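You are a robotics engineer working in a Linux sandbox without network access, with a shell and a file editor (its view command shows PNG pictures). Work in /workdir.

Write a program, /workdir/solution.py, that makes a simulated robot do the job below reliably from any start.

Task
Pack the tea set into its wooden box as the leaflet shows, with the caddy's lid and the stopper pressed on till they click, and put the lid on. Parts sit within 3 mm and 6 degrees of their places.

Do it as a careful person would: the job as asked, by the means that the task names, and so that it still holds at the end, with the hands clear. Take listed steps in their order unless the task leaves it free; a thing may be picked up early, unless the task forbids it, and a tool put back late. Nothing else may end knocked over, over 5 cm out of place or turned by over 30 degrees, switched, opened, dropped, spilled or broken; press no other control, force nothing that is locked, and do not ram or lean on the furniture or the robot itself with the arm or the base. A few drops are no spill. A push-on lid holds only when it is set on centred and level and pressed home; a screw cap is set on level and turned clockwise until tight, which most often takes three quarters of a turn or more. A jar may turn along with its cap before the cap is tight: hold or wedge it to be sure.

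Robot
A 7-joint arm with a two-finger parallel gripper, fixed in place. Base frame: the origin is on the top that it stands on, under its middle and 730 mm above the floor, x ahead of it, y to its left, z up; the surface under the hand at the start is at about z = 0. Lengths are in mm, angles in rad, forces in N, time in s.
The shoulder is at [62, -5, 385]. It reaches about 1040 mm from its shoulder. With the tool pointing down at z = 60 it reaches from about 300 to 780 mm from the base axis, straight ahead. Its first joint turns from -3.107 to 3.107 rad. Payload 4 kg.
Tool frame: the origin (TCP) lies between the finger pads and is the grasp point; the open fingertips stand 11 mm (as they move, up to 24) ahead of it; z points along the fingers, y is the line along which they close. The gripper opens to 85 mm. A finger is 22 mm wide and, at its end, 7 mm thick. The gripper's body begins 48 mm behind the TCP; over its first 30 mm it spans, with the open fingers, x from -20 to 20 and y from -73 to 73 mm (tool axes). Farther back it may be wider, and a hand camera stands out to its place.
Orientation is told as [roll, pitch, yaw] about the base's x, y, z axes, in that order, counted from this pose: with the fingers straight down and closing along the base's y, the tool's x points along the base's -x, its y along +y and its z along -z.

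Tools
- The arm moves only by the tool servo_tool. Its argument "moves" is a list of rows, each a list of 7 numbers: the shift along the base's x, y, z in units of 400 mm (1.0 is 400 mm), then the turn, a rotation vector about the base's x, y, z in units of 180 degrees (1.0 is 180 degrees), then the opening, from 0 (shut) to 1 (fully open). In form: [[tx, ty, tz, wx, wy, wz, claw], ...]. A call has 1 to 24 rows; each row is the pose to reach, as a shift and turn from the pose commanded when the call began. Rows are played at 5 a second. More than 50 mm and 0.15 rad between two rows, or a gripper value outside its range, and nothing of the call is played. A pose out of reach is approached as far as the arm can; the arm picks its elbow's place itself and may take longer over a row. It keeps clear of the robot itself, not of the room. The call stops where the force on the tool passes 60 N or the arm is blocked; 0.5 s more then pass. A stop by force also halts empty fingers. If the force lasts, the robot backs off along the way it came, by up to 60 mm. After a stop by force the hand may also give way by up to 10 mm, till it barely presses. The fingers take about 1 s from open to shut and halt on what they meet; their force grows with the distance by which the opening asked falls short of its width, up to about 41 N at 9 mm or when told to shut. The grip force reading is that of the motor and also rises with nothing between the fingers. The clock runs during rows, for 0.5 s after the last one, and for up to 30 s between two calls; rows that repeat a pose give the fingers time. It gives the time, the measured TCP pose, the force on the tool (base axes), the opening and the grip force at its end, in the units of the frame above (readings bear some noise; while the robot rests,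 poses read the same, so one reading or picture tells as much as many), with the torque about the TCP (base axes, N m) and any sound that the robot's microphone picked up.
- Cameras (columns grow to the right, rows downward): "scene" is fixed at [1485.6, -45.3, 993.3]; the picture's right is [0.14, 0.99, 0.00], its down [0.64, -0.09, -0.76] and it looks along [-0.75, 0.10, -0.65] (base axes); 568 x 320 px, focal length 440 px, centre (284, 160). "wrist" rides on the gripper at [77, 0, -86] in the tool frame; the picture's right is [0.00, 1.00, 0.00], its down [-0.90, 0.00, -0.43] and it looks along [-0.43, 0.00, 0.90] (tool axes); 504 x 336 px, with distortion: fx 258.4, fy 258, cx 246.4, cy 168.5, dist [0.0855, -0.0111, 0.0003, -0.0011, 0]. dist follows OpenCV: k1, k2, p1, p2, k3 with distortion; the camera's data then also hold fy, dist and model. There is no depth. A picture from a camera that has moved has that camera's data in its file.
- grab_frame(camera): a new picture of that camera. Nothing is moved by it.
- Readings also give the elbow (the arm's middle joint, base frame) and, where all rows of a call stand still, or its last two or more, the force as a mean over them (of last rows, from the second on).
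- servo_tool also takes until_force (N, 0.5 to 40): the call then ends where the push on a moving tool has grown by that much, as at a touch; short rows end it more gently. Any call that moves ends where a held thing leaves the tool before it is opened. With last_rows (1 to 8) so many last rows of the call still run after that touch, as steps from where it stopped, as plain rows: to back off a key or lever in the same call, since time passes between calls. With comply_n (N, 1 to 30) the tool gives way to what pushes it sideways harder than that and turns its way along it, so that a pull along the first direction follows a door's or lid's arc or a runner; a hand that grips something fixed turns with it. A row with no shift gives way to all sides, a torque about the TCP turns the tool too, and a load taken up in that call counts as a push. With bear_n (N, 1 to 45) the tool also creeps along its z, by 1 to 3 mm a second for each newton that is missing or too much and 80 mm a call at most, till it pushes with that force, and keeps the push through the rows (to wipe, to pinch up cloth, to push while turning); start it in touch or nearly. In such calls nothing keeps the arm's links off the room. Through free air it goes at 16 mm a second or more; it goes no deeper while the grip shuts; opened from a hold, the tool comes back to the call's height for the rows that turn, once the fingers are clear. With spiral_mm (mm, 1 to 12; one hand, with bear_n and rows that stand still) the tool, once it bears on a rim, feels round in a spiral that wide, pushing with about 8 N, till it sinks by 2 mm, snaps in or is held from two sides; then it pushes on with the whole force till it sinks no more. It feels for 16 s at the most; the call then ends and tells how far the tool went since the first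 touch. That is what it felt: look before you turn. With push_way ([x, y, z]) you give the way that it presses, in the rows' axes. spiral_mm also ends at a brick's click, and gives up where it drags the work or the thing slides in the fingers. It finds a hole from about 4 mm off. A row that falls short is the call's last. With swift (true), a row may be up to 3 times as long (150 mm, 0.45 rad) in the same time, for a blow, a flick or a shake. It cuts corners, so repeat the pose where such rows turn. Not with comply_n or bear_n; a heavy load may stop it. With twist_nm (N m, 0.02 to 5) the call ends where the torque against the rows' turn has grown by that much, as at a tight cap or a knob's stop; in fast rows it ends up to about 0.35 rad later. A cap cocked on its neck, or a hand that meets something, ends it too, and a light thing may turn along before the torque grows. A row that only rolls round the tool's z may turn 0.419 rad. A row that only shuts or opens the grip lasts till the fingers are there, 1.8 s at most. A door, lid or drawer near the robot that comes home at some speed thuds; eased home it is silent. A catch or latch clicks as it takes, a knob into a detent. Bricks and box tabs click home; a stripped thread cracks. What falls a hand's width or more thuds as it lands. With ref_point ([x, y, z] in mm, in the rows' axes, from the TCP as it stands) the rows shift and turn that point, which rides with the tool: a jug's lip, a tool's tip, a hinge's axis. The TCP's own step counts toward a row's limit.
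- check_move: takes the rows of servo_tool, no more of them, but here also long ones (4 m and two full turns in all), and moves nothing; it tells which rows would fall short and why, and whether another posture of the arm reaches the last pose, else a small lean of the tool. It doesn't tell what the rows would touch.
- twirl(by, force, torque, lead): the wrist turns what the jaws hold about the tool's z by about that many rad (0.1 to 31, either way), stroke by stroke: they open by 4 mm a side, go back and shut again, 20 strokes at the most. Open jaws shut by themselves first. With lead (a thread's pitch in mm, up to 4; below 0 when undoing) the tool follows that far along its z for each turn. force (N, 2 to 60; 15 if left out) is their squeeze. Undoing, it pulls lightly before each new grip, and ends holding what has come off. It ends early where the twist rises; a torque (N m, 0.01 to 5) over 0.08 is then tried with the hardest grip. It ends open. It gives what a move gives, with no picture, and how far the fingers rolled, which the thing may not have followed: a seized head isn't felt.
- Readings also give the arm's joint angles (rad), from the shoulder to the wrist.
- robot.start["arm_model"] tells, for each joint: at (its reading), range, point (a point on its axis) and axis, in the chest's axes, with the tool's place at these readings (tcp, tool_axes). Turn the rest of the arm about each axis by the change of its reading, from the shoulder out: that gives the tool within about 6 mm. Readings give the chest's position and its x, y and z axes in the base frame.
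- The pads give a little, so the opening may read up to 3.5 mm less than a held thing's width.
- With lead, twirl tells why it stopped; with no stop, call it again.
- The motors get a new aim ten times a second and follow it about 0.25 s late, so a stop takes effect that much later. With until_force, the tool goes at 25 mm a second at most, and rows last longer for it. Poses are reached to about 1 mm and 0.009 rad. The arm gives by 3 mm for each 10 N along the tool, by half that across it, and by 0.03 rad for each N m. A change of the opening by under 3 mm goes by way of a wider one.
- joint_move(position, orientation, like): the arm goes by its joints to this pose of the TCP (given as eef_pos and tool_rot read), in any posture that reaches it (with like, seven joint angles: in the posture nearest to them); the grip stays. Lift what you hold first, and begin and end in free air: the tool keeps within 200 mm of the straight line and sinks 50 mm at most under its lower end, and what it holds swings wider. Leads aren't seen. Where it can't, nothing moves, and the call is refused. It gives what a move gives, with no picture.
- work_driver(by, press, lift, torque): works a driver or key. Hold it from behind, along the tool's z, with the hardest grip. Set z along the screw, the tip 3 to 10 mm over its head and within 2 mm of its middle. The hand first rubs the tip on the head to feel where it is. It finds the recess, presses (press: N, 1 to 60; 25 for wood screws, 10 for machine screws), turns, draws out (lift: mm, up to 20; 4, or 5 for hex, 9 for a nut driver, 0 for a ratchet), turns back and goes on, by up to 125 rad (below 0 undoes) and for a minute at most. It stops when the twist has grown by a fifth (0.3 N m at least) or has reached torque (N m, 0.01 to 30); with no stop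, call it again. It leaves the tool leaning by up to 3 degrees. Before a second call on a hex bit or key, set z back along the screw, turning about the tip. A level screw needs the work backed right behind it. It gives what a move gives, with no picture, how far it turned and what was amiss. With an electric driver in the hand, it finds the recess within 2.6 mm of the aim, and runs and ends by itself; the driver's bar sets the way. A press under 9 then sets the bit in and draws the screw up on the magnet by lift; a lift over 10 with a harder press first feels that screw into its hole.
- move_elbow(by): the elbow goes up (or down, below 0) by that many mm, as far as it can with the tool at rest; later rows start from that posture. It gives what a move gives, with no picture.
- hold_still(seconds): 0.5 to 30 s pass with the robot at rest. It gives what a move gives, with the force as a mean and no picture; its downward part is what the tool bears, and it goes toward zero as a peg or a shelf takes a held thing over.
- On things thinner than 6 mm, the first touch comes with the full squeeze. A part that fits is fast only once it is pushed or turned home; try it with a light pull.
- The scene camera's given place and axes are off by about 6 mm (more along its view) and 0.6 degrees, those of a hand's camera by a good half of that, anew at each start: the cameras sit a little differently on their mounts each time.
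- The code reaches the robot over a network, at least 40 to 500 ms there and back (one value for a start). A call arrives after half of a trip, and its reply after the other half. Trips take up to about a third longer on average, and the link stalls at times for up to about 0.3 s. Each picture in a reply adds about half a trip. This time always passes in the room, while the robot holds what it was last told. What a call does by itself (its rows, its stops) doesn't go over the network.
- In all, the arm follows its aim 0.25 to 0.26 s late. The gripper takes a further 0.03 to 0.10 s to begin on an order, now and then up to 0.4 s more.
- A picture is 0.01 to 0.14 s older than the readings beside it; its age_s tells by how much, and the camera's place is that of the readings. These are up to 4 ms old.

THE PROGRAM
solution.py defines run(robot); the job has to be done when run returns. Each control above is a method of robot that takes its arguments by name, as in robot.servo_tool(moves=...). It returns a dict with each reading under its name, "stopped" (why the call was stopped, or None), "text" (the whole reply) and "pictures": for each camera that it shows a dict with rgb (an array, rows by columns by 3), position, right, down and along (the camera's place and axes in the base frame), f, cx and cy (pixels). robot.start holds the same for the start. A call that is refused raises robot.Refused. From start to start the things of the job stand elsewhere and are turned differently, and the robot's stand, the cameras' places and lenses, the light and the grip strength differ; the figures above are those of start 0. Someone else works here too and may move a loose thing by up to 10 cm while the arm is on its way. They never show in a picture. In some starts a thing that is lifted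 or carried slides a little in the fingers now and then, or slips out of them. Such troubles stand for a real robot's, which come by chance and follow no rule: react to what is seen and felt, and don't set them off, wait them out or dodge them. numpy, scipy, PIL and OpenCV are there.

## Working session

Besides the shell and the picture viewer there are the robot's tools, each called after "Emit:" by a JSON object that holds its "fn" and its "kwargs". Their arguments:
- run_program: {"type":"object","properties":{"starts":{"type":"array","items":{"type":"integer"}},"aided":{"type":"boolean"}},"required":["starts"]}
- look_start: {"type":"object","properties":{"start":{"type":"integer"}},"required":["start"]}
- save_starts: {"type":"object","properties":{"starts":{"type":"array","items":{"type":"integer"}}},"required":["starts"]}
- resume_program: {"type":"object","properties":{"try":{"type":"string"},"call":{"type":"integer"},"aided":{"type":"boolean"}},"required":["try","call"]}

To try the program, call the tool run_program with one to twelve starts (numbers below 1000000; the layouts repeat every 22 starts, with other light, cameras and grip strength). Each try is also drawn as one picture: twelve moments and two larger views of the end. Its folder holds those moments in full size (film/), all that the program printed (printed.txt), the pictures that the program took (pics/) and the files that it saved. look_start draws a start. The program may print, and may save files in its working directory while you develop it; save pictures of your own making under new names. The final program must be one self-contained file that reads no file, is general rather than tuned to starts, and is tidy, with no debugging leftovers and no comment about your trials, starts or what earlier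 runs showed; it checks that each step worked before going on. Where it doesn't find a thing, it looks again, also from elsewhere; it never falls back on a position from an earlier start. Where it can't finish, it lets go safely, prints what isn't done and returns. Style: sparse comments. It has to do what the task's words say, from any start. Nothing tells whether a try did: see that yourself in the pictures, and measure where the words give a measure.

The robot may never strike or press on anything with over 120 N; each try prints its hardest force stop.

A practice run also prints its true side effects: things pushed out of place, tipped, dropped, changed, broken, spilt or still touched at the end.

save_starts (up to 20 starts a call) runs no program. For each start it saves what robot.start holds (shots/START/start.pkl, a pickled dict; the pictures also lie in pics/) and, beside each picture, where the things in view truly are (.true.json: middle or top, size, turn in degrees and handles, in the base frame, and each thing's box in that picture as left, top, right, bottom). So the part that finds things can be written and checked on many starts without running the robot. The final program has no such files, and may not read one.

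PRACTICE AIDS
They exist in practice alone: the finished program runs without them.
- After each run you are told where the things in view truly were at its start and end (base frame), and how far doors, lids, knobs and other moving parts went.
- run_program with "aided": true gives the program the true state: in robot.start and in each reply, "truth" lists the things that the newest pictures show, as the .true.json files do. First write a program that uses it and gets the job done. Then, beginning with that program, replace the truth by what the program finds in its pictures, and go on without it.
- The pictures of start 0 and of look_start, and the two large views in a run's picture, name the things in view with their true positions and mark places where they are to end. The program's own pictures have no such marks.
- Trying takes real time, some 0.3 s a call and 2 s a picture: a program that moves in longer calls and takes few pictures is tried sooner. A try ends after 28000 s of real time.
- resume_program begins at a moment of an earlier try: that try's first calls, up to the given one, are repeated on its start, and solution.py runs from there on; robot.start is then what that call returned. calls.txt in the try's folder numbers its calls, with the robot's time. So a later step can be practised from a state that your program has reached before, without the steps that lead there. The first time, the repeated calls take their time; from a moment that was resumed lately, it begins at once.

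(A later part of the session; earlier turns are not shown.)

```bash
cd /workdir; wc -l src/*.py; cat build.sh; ls runs | tail -30
```

```text
  119 src/a_base.py
  197 src/b_shapes.py
  230 src/c_view.py
  135 src/d_find.py
  228 src/e_arm.py
  253 src/f_plan.py
  250 src/g_look.py
  340 src/h_pack.py
   59 src/z_dev.py
 1811 total
cd /workdir; cat src/[a-y]_*.py > solution.py; if [ "$1" = dev ]; then cat src/z_dev.py >> solution.py; fi; python3 -c "import ast;ast.parse(open('solution.py').read())"
019_start0
019_start10
019_start13
019_start15
019_start17
019_start19
019_start3
019_start4
019_start5
019_start6
019_start7
019_start9
020_start2
020_start3
020_start4
021_start2
021_start3
021_start4
022_start1
022_start10
022_start11
022_start12
022_start16
022_start18
022_start20
022_start21
022_start3
022_start5
022_start7
022_start8
```

```bash
cd /workdir; cat src/a_base.py src/b_shapes.py src/e_arm.py
```

```text
"""Packs the travelling tea set into its box, step by step as its leaflet shows.

All things are found by fitting their known outlines to the hand camera's pictures.
Poses are 4 x 4 matrices in the base frame; a part's origin is the middle of its foot.
"""
import copy
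from collections import namedtuple
from contextlib import suppress

import cv2
import numpy as np
from scipy.spatial.transform import Rotation

PI = np.pi
UP = np.array([0.0, 0.0, 1.0])
RED_TRAY_FLOOR, SCOOP_RESTS = 4.0, 8.0


class Trouble(Exception):
    """A step did not work out this time."""


# ---------------------------------------------------------------- geometry

def shift(x=0.0, y=0.0, z=0.0):
    pose = np.eye(4)
    pose[:3, 3] = x, y, z
    return pose


def turn(x=0.0, y=0.0, z=0.0):
    pose = np.eye(4)
    pose[:3, :3] = cv2.Rodrigues(np.array([x, y, z], float))[0]
    return pose


def inverse(pose):
    return np.linalg.inv(pose)


def apply(pose, points):
    return points @ pose[:3, :3].T + pose[:3, 3]


def rotvec(matrix):
    return Rotation.from_matrix(matrix[:3, :3]).as_rotvec()


def norm(vectors):
    return np.linalg.norm(vectors, axis=-1)


def unit(vectors):
    return vectors / (norm(vectors)[..., None] + 1e-12)


def wrap(angle):
    return (angle + PI) % (2 * PI) - PI


def yaw_of(pose):
    return np.arctan2(-pose[0, 1], pose[1, 1])


def lean_of(pose):
    return np.arccos(np.clip(pose[2, 2], -1, 1))


def raised(pose, height):
    return shift(z=height) @ pose


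def nudged(pose, step):
    """The pose shifted by step[:3] and turned about its own origin by step[3:]."""
    result = turn(*step[3:6]) @ pose
    result[:3, 3] = pose[:3, 3] + step[:3]
    return result


def step_between(start, end):
    return np.r_[end[:3, 3] - start[:3, 3], rotvec(end[:3, :3] @ start[:3, :3].T)]


def segment(a, b, spacing=12.0):
    """Points along an edge, each as position and direction."""
    a, b = np.array(a, float), np.array(b, float)
    count = max(2, int(norm(b - a) / spacing))
    along = (np.arange(count)[:, None] + 0.5) / count
    return np.c_[a + along * (b - a), np.tile(unit(b - a), (count, 1))]


def circle(radius, z, x=0.0, y=0.0, count=32):
    angle = np.arange(count) * 2 * PI / count
    cos, sin, zero = np.cos(angle), np.sin(angle), np.zeros(count)
    return np.c_[x + radius * cos, y + radius * sin, z + zero, -sin, cos, zero]


def rectangle(a, b, z, spacing=12.0):
    corners = [(-a, -b, z), (a, -b, z), (a, b, z), (-a, b, z)]
    return np.vstack([segment(corners[i - 1], corners[i], spacing) for i in range(4)])


def faces(edges, eye):
    """Which points of an anticlockwise level outline have their outer side toward the eye."""
    return (eye[0] - edges[:, 0]) * edges[:, 4] - (eye[1] - edges[:, 1]) * edges[:, 3] > 0


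def block_distance(points, low, high):
    low, high = np.array(low, float), np.array(high, float)
    beyond = np.abs(points - (low + high) / 2) - (high - low) / 2
    return norm(np.maximum(beyond, 0)) + np.minimum(beyond.max(-1), 0)


def block_points(low, high, spacing):
    axes = [np.linspace(a, b, max(2, int(np.ceil((b - a) / spacing)) + 1)) for a, b in zip(low, high)]
    points = np.stack(np.meshgrid(*axes), -1).reshape(-1, 3)
    return points[block_distance(points, low, high) > -1e-6]


# ---------------------------------------------------------------- the things

class Round:
    """A turned part. Its outline is given as (radius, height) from the foot up."""
    spins = True

    def __init__(self, name, outline, rings=(), hollow=None):
        self.name = name
        self.outline = np.array(outline, float)
        self.rings = rings
        self.hollow = hollow
        self.radius, self.height = self.outline.max(0)
        closed = np.vstack([(0, 0), self.outline, (0, self.height)])
        self.run = unit(np.diff(closed, axis=0))
        self.normal = np.c_[self.run[:, 1], -self.run[:, 0]]
        self.circles = [circle(r, z, count=int(np.clip(1.5 * r, 20, 48))) for r, z in self.outline]
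        heights = np.linspace(0, self.height, int(self.height / 8) + 2)
        self.points = np.vstack([circle(self.radius_at(z), z, count=16)[:, :3] for z in heights])
        tipped = [turn(y=angle) @ shift(z=-self.height / 2) for angle in np.radians(np.arange(76, 105))]
        depths = [-apply(pose, np.vstack(self.circles)[:, :3])[:, 2].min() for pose in tipped]
        self.lying = raised(tipped[np.argmin(depths)], min(depths))

    def radius_at(self, z):
        return np.interp(z, self.outline[:, 1], self.outline[:, 0], left=0, right=0)

    def hides(self, points, eye):
        steps = np.arange(1.5, self.height + 2 * self.radius, 2.0)
        ray = points[:, None] + steps[None, :, None] * unit(eye - points)[:, None]
        return (norm(ray[..., :2]) < self.radius_at(ray[..., 2]) - 0.3).any(1)

    def edges(self, eye):
        found = []
        for i, (ring, (radius, z)) in enumerate(zip(self.circles, self.outline)):
            sight = np.c_[ring[:, :2] @ eye[:2] / radius - radius, np.full(len(ring), eye[2] - z)]
            found.append(ring[(sight @ self.normal[i] > 0) != (sight @ self.normal[i + 1] > 0)])
        away, bearing = norm(eye[:2]) + 1e-6, np.arctan2(eye[1], eye[0])
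        for i, (low, high) in enumerate(zip(self.outline, self.outline[1:]), 1):
            (out, up), (dr, dz) = self.normal[i], self.run[i]
            cos = (out * low[0] - up * (eye[2] - low[1])) / (out * away + 1e-9)
            if abs(cos) < 1:
                count = max(1, int(norm(high - low) * away / norm(eye) / 3))
                r, z = (low + (np.arange(count)[:, None] + 0.5) / count * (high - low)).T
                for angle in bearing + np.arccos(cos) * np.array([-1, 1]):
                    c, s = np.cos(angle), np.sin(angle)
                    found.append(np.c_[r * c, r * s, z, np.tile((dr * c, dr * s, dz), (count, 1))])
        found += [circle(r, z, count=int(np.clip(1.5 * r, 16, 48))) for r, z in self.rings]
        found = np.vstack(found)
        return found[~self.hides(found[:, :3], eye)]

    def distance(self, points):
        r, z = norm(points[..., :2]), points[..., 2]
        level = np.clip(z, 0, self.height)
        side, end = r - self.radius_at(level), np.abs(z - level)
        if self.hollow is not None:
            inner = np.interp(level, *np.array(self.hollow).T[::-1], left=-50)
            side = np.maximum(side, inner - r)
        return np.where(end > 0, np.hypot(np.maximum(side, 0), end), side)


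class Joinery:
    """A thing made of blocks, each given by two opposite corners."""
    spins = False
    blocks = ()

    def __init__(self):
        self.points = np.vstack([block_points(low, high, 20) for low, high in self.blocks])
        self.radius = norm(self.points[:, :2]).max()
        self.height = self.points[:, 2].max()

    def distance(self, points):
        return np.min([block_distance(points, low, high) for low, high in self.blocks], axis=0)


class Box(Joinery):
    """The name plate is on the -y side."""
    name = "box"
    RIM, LEDGE, LINING, FLOOR = 134.0, 100.0, 16.0, 8.0
    WELLS = {"bowl": (-51, 0, 22.8), "napkin tube": (21, 44, 15.9),
             "gourd": (74, 38, 20.3), "whisk tube": (74, -38, 21.9)}
    blocks = [((-120, -85, 0), (120, 85, LINING)),
              ((-120, -85, 0), (-112, 85, RIM)), ((112, -85, 0), (120, 85, RIM)),
              ((-120, -85, 0), (120, -77, RIM)), ((-120, 77, 0), (120, 85, RIM)),
              ((-112, -77, 90), (-107, 77, LEDGE)), ((107, -77, 90), (112, 77, LEDGE))]

    def hides(self, points, eye):
        rise = (self.RIM - points[:, 2]) / (eye[2] - points[:, 2])
        crossing = points + rise[:, None] * (eye - points)
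        inside = (np.abs(points[:, :2]) < (113, 78)).all(1) & (rise > 0)
        return inside & (np.abs(crossing[:, :2]) > (108, 74)).any(1)

    def edges(self, eye):
        found = [rectangle(119.8, 84.7, self.RIM), rectangle(112, 77, self.RIM)]
        for x, y, radius in self.WELLS.values():
            mouth, foot = (circle(radius, z, x, y, 20) for z in (self.LINING - 0.8, self.FLOOR + 1))
            found += [mouth[faces(mouth, eye)], foot[~faces(foot, eye)]]
        found = np.vstack(found)
        return found[~self.hides(found[:, :3], eye)]


class InnerTray(Joinery):
    """The ring for the incense case is on the -y side, the rests for the scoop on the +y side."""
    name = "inner tray"
    RING, RESTS, FLOOR, NOTCH = -39.0, 38.0, 4.0, 11.0
    blocks = [((-111, -76, 0), (111, 76, FLOOR)), ((-111, -6, 0), (111, 6, 25)),
              ((-111, -76, 0), (-107, 76, 25)), ((107, -76, 0), (111, 76, 25)),
              ((-111, -76, 0), (111, -72, 25)), ((-111, 72, 0), (111, 76, 25)),
              ((-49, 27, 0), (-41, 49, 15)), ((41, 27, 0), (49, 49, 15))]

    def edges(self, eye):
        outer, inner = rectangle(110.6, 75.6, 25), rectangle(106.8, 71.8, 25)
        bar = np.vstack([segment((-100, -5.6, 24.7), (100, -5.6, 24.7)),
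                         segment((100, 5.6, 24.7), (-100, 5.6, 24.7))])
        rings = [circle(radius, 6.0, y=self.RING, count=24) for radius in (20.9, 24.1)]
        return np.vstack([outer, inner, bar] + rings)


class BoxLid(Joinery):
    name = "box lid"
    PLUG, TOP = 6.0, 13.0
    blocks = [((-120, -85, PLUG), (120, 85, TOP)), ((-111, -76, 0), (111, 76, PLUG)),
              ((-12, -12, TOP), (12, 12, 33))]
    knob = Round("knob", [(13.8, 0), (13.8, 16), (11, 20)])

    def edges(self, eye):
        top, under = rectangle(119.3, 84.3, self.TOP), rectangle(119.3, 84.3, self.PLUG + 1.2)
        knob = self.knob.edges(eye - self.TOP * UP) + (0, 0, self.TOP, 0, 0, 0)
        return np.vstack([top[~faces(top, eye)], under[faces(under, eye)], knob])


class Scoop(Joinery):
    """The upturned tip is at +x."""
    name = "scoop"
    blocks = [((-81, -4, 0), (62, 4, 3)), ((62, -5, 0), (82, 5, 9))]

    def edges(self, eye):
        found = [segment((-81, -4, 2), (-81, 4, 2), 2), segment((82, -5, 7.5), (82, 5, 7.5), 2)]
        found += [segment((x, -3.5, 3), (x, 3.5, 3), 2) for x in (-10.5, -7.5)]
        for side in (-1, 1):
            z = 0.5 if side * eye[1] > 4 else 2.7
            found += [segment((-80, 4 * side, z), (60, 4 * side, z), 6),
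                      segment((63, 5 * side, z), (81, 5 * side, z + 5.5), 5)]
        return np.vstack(found)


class Leaflet(Joinery):
    """A card on an easel; it faces -y."""
    name = "leaflet"
    blocks = [((-212, -97 + 25 * i, 0), (212, 97, 44.5 * (i + 1))) for i in range(6)]

    def edges(self, eye):
        corners = [(-210, -97, 6), (210, -97, 6), (210, 57, 263), (-210, 57, 263)]
        return np.vstack([segment(corners[i - 1], corners[i], 20) for i in range(4)])


class RedTray(Joinery):
    """Only its rim and its fittings count as blocks."""

    def __init__(self, name, a, b, fittings=()):
        self.name, self.half = name, (a, b)
        self.blocks = [((-a, -b, 0), (6 - a, b, 14)), ((a - 6, -b, 0), (a, b, 14)),
                       ((-a, -b, 0), (a, 6 - b, 14)), ((-a, b - 6, 0), (a, b, 14)), *fittings]
        super().__init__()

    def edges(self, eye):
        a, b = self.half
        top, foot = rectangle(a - 0.3, b - 0.3, 12.3, 15), rectangle(a - 6.5, b - 6.5, RED_TRAY_FLOOR, 30)
        return np.vstack([top, foot[~faces(foot, eye)]])


class Stand(Joinery):
    """The robot's own plate, column and pole."""
    name = "stand"
    blocks = [((-115, -125, 62), (112, 232, 102)), ((-110, -110, 0), (110, 110, 62)),
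              ((5, -55, 0), (115, 55, 440)), ((-105, 145, 0), (-35, 215, 900))]


BOX, TRAY, LID, SCOOP, LEAFLET, STAND = Box(), InnerTray(), BoxLid(), Scoop(), Leaflet(), Stand()
LID_TRAY = RedTray("lid tray", 140, 190)
# The rests for the scoop are at its +y end, a small ring is at the other.
UTENSIL_TRAY = RedTray("utensil tray", 140, 170, [((-49, 118, 0), (-41, 142, 15)), ((41, 118, 0), (49, 142, 15)),
                                                  ((85, -125, 0), (105, -105, 14))])
BOWL = Round("bowl", [(22, 0), (22, 8), (33, 11), (42.4, 20.4), (48.3, 32.2), (50.4, 46), (50.9, 62.5)],
             rings=[(47.3, 62.6), (50.9, 62.6)], hollow=[(20, 11), (32, 15), (40, 23), (45, 34), (47, 46), (47.3, 62)])
CADDY = Round("caddy", [(19, 0), (24.2, 4.8), (25.8, 14), (25.9, 30), (23.1, 30.1), (23, 41.8)], rings=[(21, 41.9)])
CADDY_LID = Round("caddy lid", [(25.3, 0), (25.1, 12.7), (23.8, 17.1), (17.4, 19.3), (5.4, 20.3)])
NAPKIN = Round("napkin tube", [(14.8, 0), (15, 45.5), (12, 45.6), (12, 50), (5, 52)],
               rings=[(15.2, 20.1), (15.2, 31.8)])
GOURD = Round("gourd", [(19.2, 0), (19.5, 8), (21.8, 14), (22.5, 20), (20.9, 27), (16.5, 34), (11.1, 38.8),
                        (15.3, 43.8), (16, 49), (14.6, 54), (10.5, 59), (10.5, 63.2)],
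              rings=[(6.3, 63.3), (10.5, 63.3)])
STOPPER = Round("stopper", [(5.4, 0), (5.5, 6.9), (9.4, 7), (9.4, 21.6), (6.6, 24.7)], rings=[(9.5, 21.5), (9.6, 12.2), (9.6, 14.2)])
TUBE = Round("whisk tube", [(20.7, 0), (20.9, 57.8)], rings=[(17.9, 57.9)], hollow=[(18, 3), (18, 58)])
WHISK = Round("whisk", [(12, 0), (16, 4.6), (16.6, 12), (15.2, 24), (11.1, 38), (9.3, 47), (9, 85.2)],
              rings=[(9, 85.3)])
INCENSE = Round("incense case", [(18.7, 0), (19.9, 2), (20, 12.7), (17.4, 15.8), (8, 17)], rings=[(20.1, 12.5)])


# ---------------------------------------------------------------- the arm

SHOULDER = np.array([61.0, 0.0, 385.0])
UPPER_ARM, FOREARM, WRIST_TO_TCP = 420.8, 314.3, 309.5
NEAREST, FARTHEST = 247.0, 731.0
WRIST_LIMITS = np.array([3.05, 2.04, 3.05])
FINGERS_DOWN = np.diag([-1.0, 1.0, -1.0])


def hand(heading, tilt):
    """The hand points down, tilted toward the heading; its camera is on that side."""
    return turn(z=heading) @ turn(y=-tilt) @ turn(x=PI)


def aimed_at(target, distance, heading, tilt):
    """The hand's pose with the target in the middle of its picture."""
    pose = hand(heading, tilt)
    pose[:3, 3] = target - apply(pose @ MOUNT, distance * UP)
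    return pose


def heading_of(pose):
    return wrap(yaw_of(pose) + PI)


def wrist_of(pose):
    return pose[:3, 3] - WRIST_TO_TCP * pose[:3, 2]


def bearing_of(point):
    return np.arctan2(point[1] - SHOULDER[1], point[0] - SHOULDER[0])


def reach_margin(pose):
    arm = wrist_of(pose) - SHOULDER
    return min(norm(arm * (1, 1, arm[2] > 0)) - NEAREST, FARTHEST - norm(arm))


def within_reach(pose, margin=6.0):
    """The pose, drawn in or pushed out at its height as far as the arm needs."""
    arm = wrist_of(pose) - SHOULDER
    low, high = (np.sqrt(max(d ** 2 - arm[2] ** 2, 200.0 ** 2)) for d in (NEAREST + margin, FARTHEST - margin))
    out = norm(arm[:2])
    return shift(*(arm[:2] / out * (np.clip(out, low, high) - out))) @ pose


def postures(pose):
    """The two sets of joint angles that reach the pose with the elbow on top, the roomier first."""
    arm = wrist_of(pose) - SHOULDER
    span = np.clip(norm(arm), NEAREST, FARTHEST)
    elbow = np.arccos((span ** 2 - UPPER_ARM ** 2 - FOREARM ** 2) / (2 * UPPER_ARM * FOREARM))
    shoulder = np.arctan2(norm(arm[:2]), arm[2]) - np.arcsin(FOREARM * np.sin(elbow) / span)
    base = np.arctan2(arm[1], arm[0])
    rest = (turn(z=base) @ turn(y=shoulder + elbow)).T[:3, :3] @ pose[:3, :3] @ turn(z=PI)[:3, :3]
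    roll, bend = np.arctan2(-rest[1, 2], rest[0, 2]), np.arccos(np.clip(rest[2, 2], -1, 1))
    spin = np.arctan2(-rest[2, 1], -rest[2, 0])
    both = [np.array([base, shoulder, 0, elbow, wrap(roll + k * PI), bend * (1 - 2 * k), wrap(spin + k * PI)])
            for k in (0, 1)]
    return sorted(both, key=lambda joints: -wrist_room(joints))


def wrist_room(joints):
    return np.min(WRIST_LIMITS - np.abs(joints[4:]))


def straight(start, end, spacing=20.0):
    step = step_between(start, end)
    count = int(max(1, np.ceil(norm(step[:3]) / spacing), np.ceil(norm(step[3:]) / 0.1)))
    return [nudged(start, step * (i + 1) / count) for i in range(count)]


def swing(start, end, spin):
    """A path on which the wrist circles the base while the heading changes by spin."""
    a, b = wrist_of(start), wrist_of(end)
    out = norm((a - SHOULDER)[:2]), norm((b - SHOULDER)[:2])
    bend = rotvec((turn(z=-spin) @ end)[:3, :3] @ start[:3, :3].T)
    length = abs(bearing_of(b) - bearing_of(a)) * max(out) + abs(out[1] - out[0]) + abs(b[2] - a[2])
    count = int(max(length / 25, (abs(spin) + norm(bend)) / 0.1)) + 1
    path = []
    for share in np.arange(1, count + 1) / count:
        pose = turn(z=spin * share) @ turn(*bend * share) @ start
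        bearing = bearing_of(a) + share * (bearing_of(b) - bearing_of(a))
        radial = (out[0] + share * (out[1] - out[0])) * np.array([np.cos(bearing), np.sin(bearing)])
        pose[:2, 3] = SHOULDER[:2] + radial + WRIST_TO_TCP * pose[:2, 2]
        pose[2, 3] = start[2, 3] + share * (end[2, 3] - start[2, 3])
        path.append(pose)
    return path


def paced(start, path, stride, slowest):
    """The path cut into rows of about stride mm, with a gentle start and end."""
    poses = [start] + list(path)
    steps = [step_between(a, b) for a, b in zip(poses, poses[1:])]
    marks = np.r_[0, np.cumsum([max(norm(s[:3]), 330 * norm(s[3:]), 1e-6) for s in steps])]
    rows, at = [], 0.0
    while at < marks[-1]:
        at = min(marks[-1], at + min(stride, slowest + at, slowest + 0.4 * (marks[-1] - at)))
        i = min(np.searchsorted(marks, at), len(steps)) - 1
        rows.append(nudged(poses[i], steps[i] * (at - marks[i]) / (marks[i + 1] - marks[i])))
    return rows


class Arm:
    def __init__(self, robot):
        self.robot = robot
        self.reading = robot.start
        self.bias = np.zeros(6)
        self.camera_error = np.eye(4)
        self.opening = FULL_OPENING
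        self.clicked = False
        self.aim = self.pose

    @property
    def pose(self):
        pose = shift(*self.reading["eef_pos"])
        pose[:3, :3] = Rotation.from_euler("xyz", self.reading["tool_rot"]).as_matrix() @ FINGERS_DOWN
        return nudged(pose, self.bias)

    @property
    def width(self):
        return float(np.clip(self.reading["gripper_width"], 0, FULL_OPENING))

    @property
    def force(self):
        return np.array(self.reading.get("mean force", self.reading["contact_force"]), float)

    @property
    def elbow_swing(self):
        """How far the elbow has swung down sideways, about the line from the shoulder to the wrist."""
        axis = unit(wrist_of(self.pose) - SHOULDER)
        elbow, top = (unit(way - axis * (axis @ way)) for way in (self.reading["elbow"] - SHOULDER, UP))
        return np.arccos(np.clip(elbow @ top, -1, 1))

    def rows(self, poses):
        rows, last = [], np.zeros(3)
        for pose in poses:
            step = step_between(self.aim, pose)
            spin = min((step[3:], step[3:] - 2 * PI * unit(step[3:])), key=lambda s: norm(s - last))
            rows.append([*map(float, step[:3] / 400), *map(float, spin / PI), self.opening / FULL_OPENING])
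            last = spin
        return rows

    def play(self, poses, **options):
        """Plays the rows; tells whether a touch that was asked for ended them."""
        for first in range(0, len(poses), 21):
            part = poses[first:first + 21]
            try:
                self.reading = self.robot.servo_tool(moves=self.rows(part), **options)
            except self.robot.Refused as refusal:
                raise Trouble(f"a move was refused ({refusal})")
            heard = " ".join(line for line in self.reading["text"].splitlines() if line.startswith("heard"))
            self.clicked |= "click" in heard or "snap" in heard
            stopped, off = self.reading["stopped"], step_between(part[-1], self.pose)
            self.aim = part[-1]
            if stopped or norm(off[:3]) > 16 or norm(off[3:]) > 0.06:
                self.aim = self.pose
                if "as was asked" in str(stopped):
                    return True
                raise Trouble(f"a move was cut short ({stopped or 'out of reach'})")
        return False

    def follow(self, path, stride=42.0, slowest=8.0):
        self.play(paced(self.aim, path, stride, slowest))

    def cruise(self, path):
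        """Follows a long path in legs and keeps the elbow on top; gives up where it stays low."""
        turning = sum(norm(step_between(a, b)[3:]) for a, b in zip(path, path[1:]))
        for leg in np.array_split(path, int(turning / 1.8) + 1):
            if self.elbow_swing > 1.0:
                return False
            self.follow(leg)
            if self.elbow_swing > 0.3:
                with suppress(self.robot.Refused):
                    self.reading = self.robot.move_elbow(by=300)
        return True

    def feel(self, goal, stride=5.0, force=3.0):
        """Goes straight toward the goal; tells whether something stopped it twice at one place."""
        last = None
        for _ in range(10):
            if not self.play(straight(self.aim, goal, stride), until_force=force):
                return False
            if last is not None and norm(self.pose[:3, 3] - goal[:3, 3]) > last - 0.7:
                break
            last = norm(self.pose[:3, 3] - goal[:3, 3])
        return True

    def settle(self, goal, tolerance=0.5, angle=0.01, tries=5):
        """Corrects the aim until the measured pose is at the goal."""
        for _ in range(tries):
            off = step_between(self.pose, goal)
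            if norm(off[:2]) < tolerance and abs(off[2]) < 1.2 and norm(off[3:]) < angle:
                break
            self.follow([nudged(self.aim, 0.8 * off)])
        self.aim = self.pose

    def set_opening(self, opening):
        self.opening = float(np.clip(opening, 0, FULL_OPENING))
        self.play([self.aim] * 3)

    def can_follow(self, path):
        picks = np.unique(np.linspace(0, len(path) - 1, 24).round().astype(int))
        try:
            return "fall short" not in self.robot.check_move(moves=self.rows([path[i] for i in picks]))["text"]
        except self.robot.Refused:
            return False

    def move_by_joints(self, goal):
        angles = Rotation.from_matrix(goal[:3, :3] @ FINGERS_DOWN).as_euler("xyz")
        for joints in postures(goal):
            try:
                self.reading = self.robot.joint_move(position=goal[:3, 3].tolist(), orientation=angles.tolist(),
                                                     like=joints.tolist())
            except self.robot.Refused:
                continue
            self.aim = self.pose
            return not self.reading["stopped"]
        return False

    def look(self):
        """A picture from the hand; its camera's place also sharpens the pose readings."""
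        view = View(self.robot.grab_frame(camera="wrist")["pictures"]["wrist"], self.width, self.camera_error)
        before = self.pose
        self.bias = self.bias + step_between(before, view.tool)
        self.aim = nudged(self.aim, step_between(before, self.pose))
        return view
```

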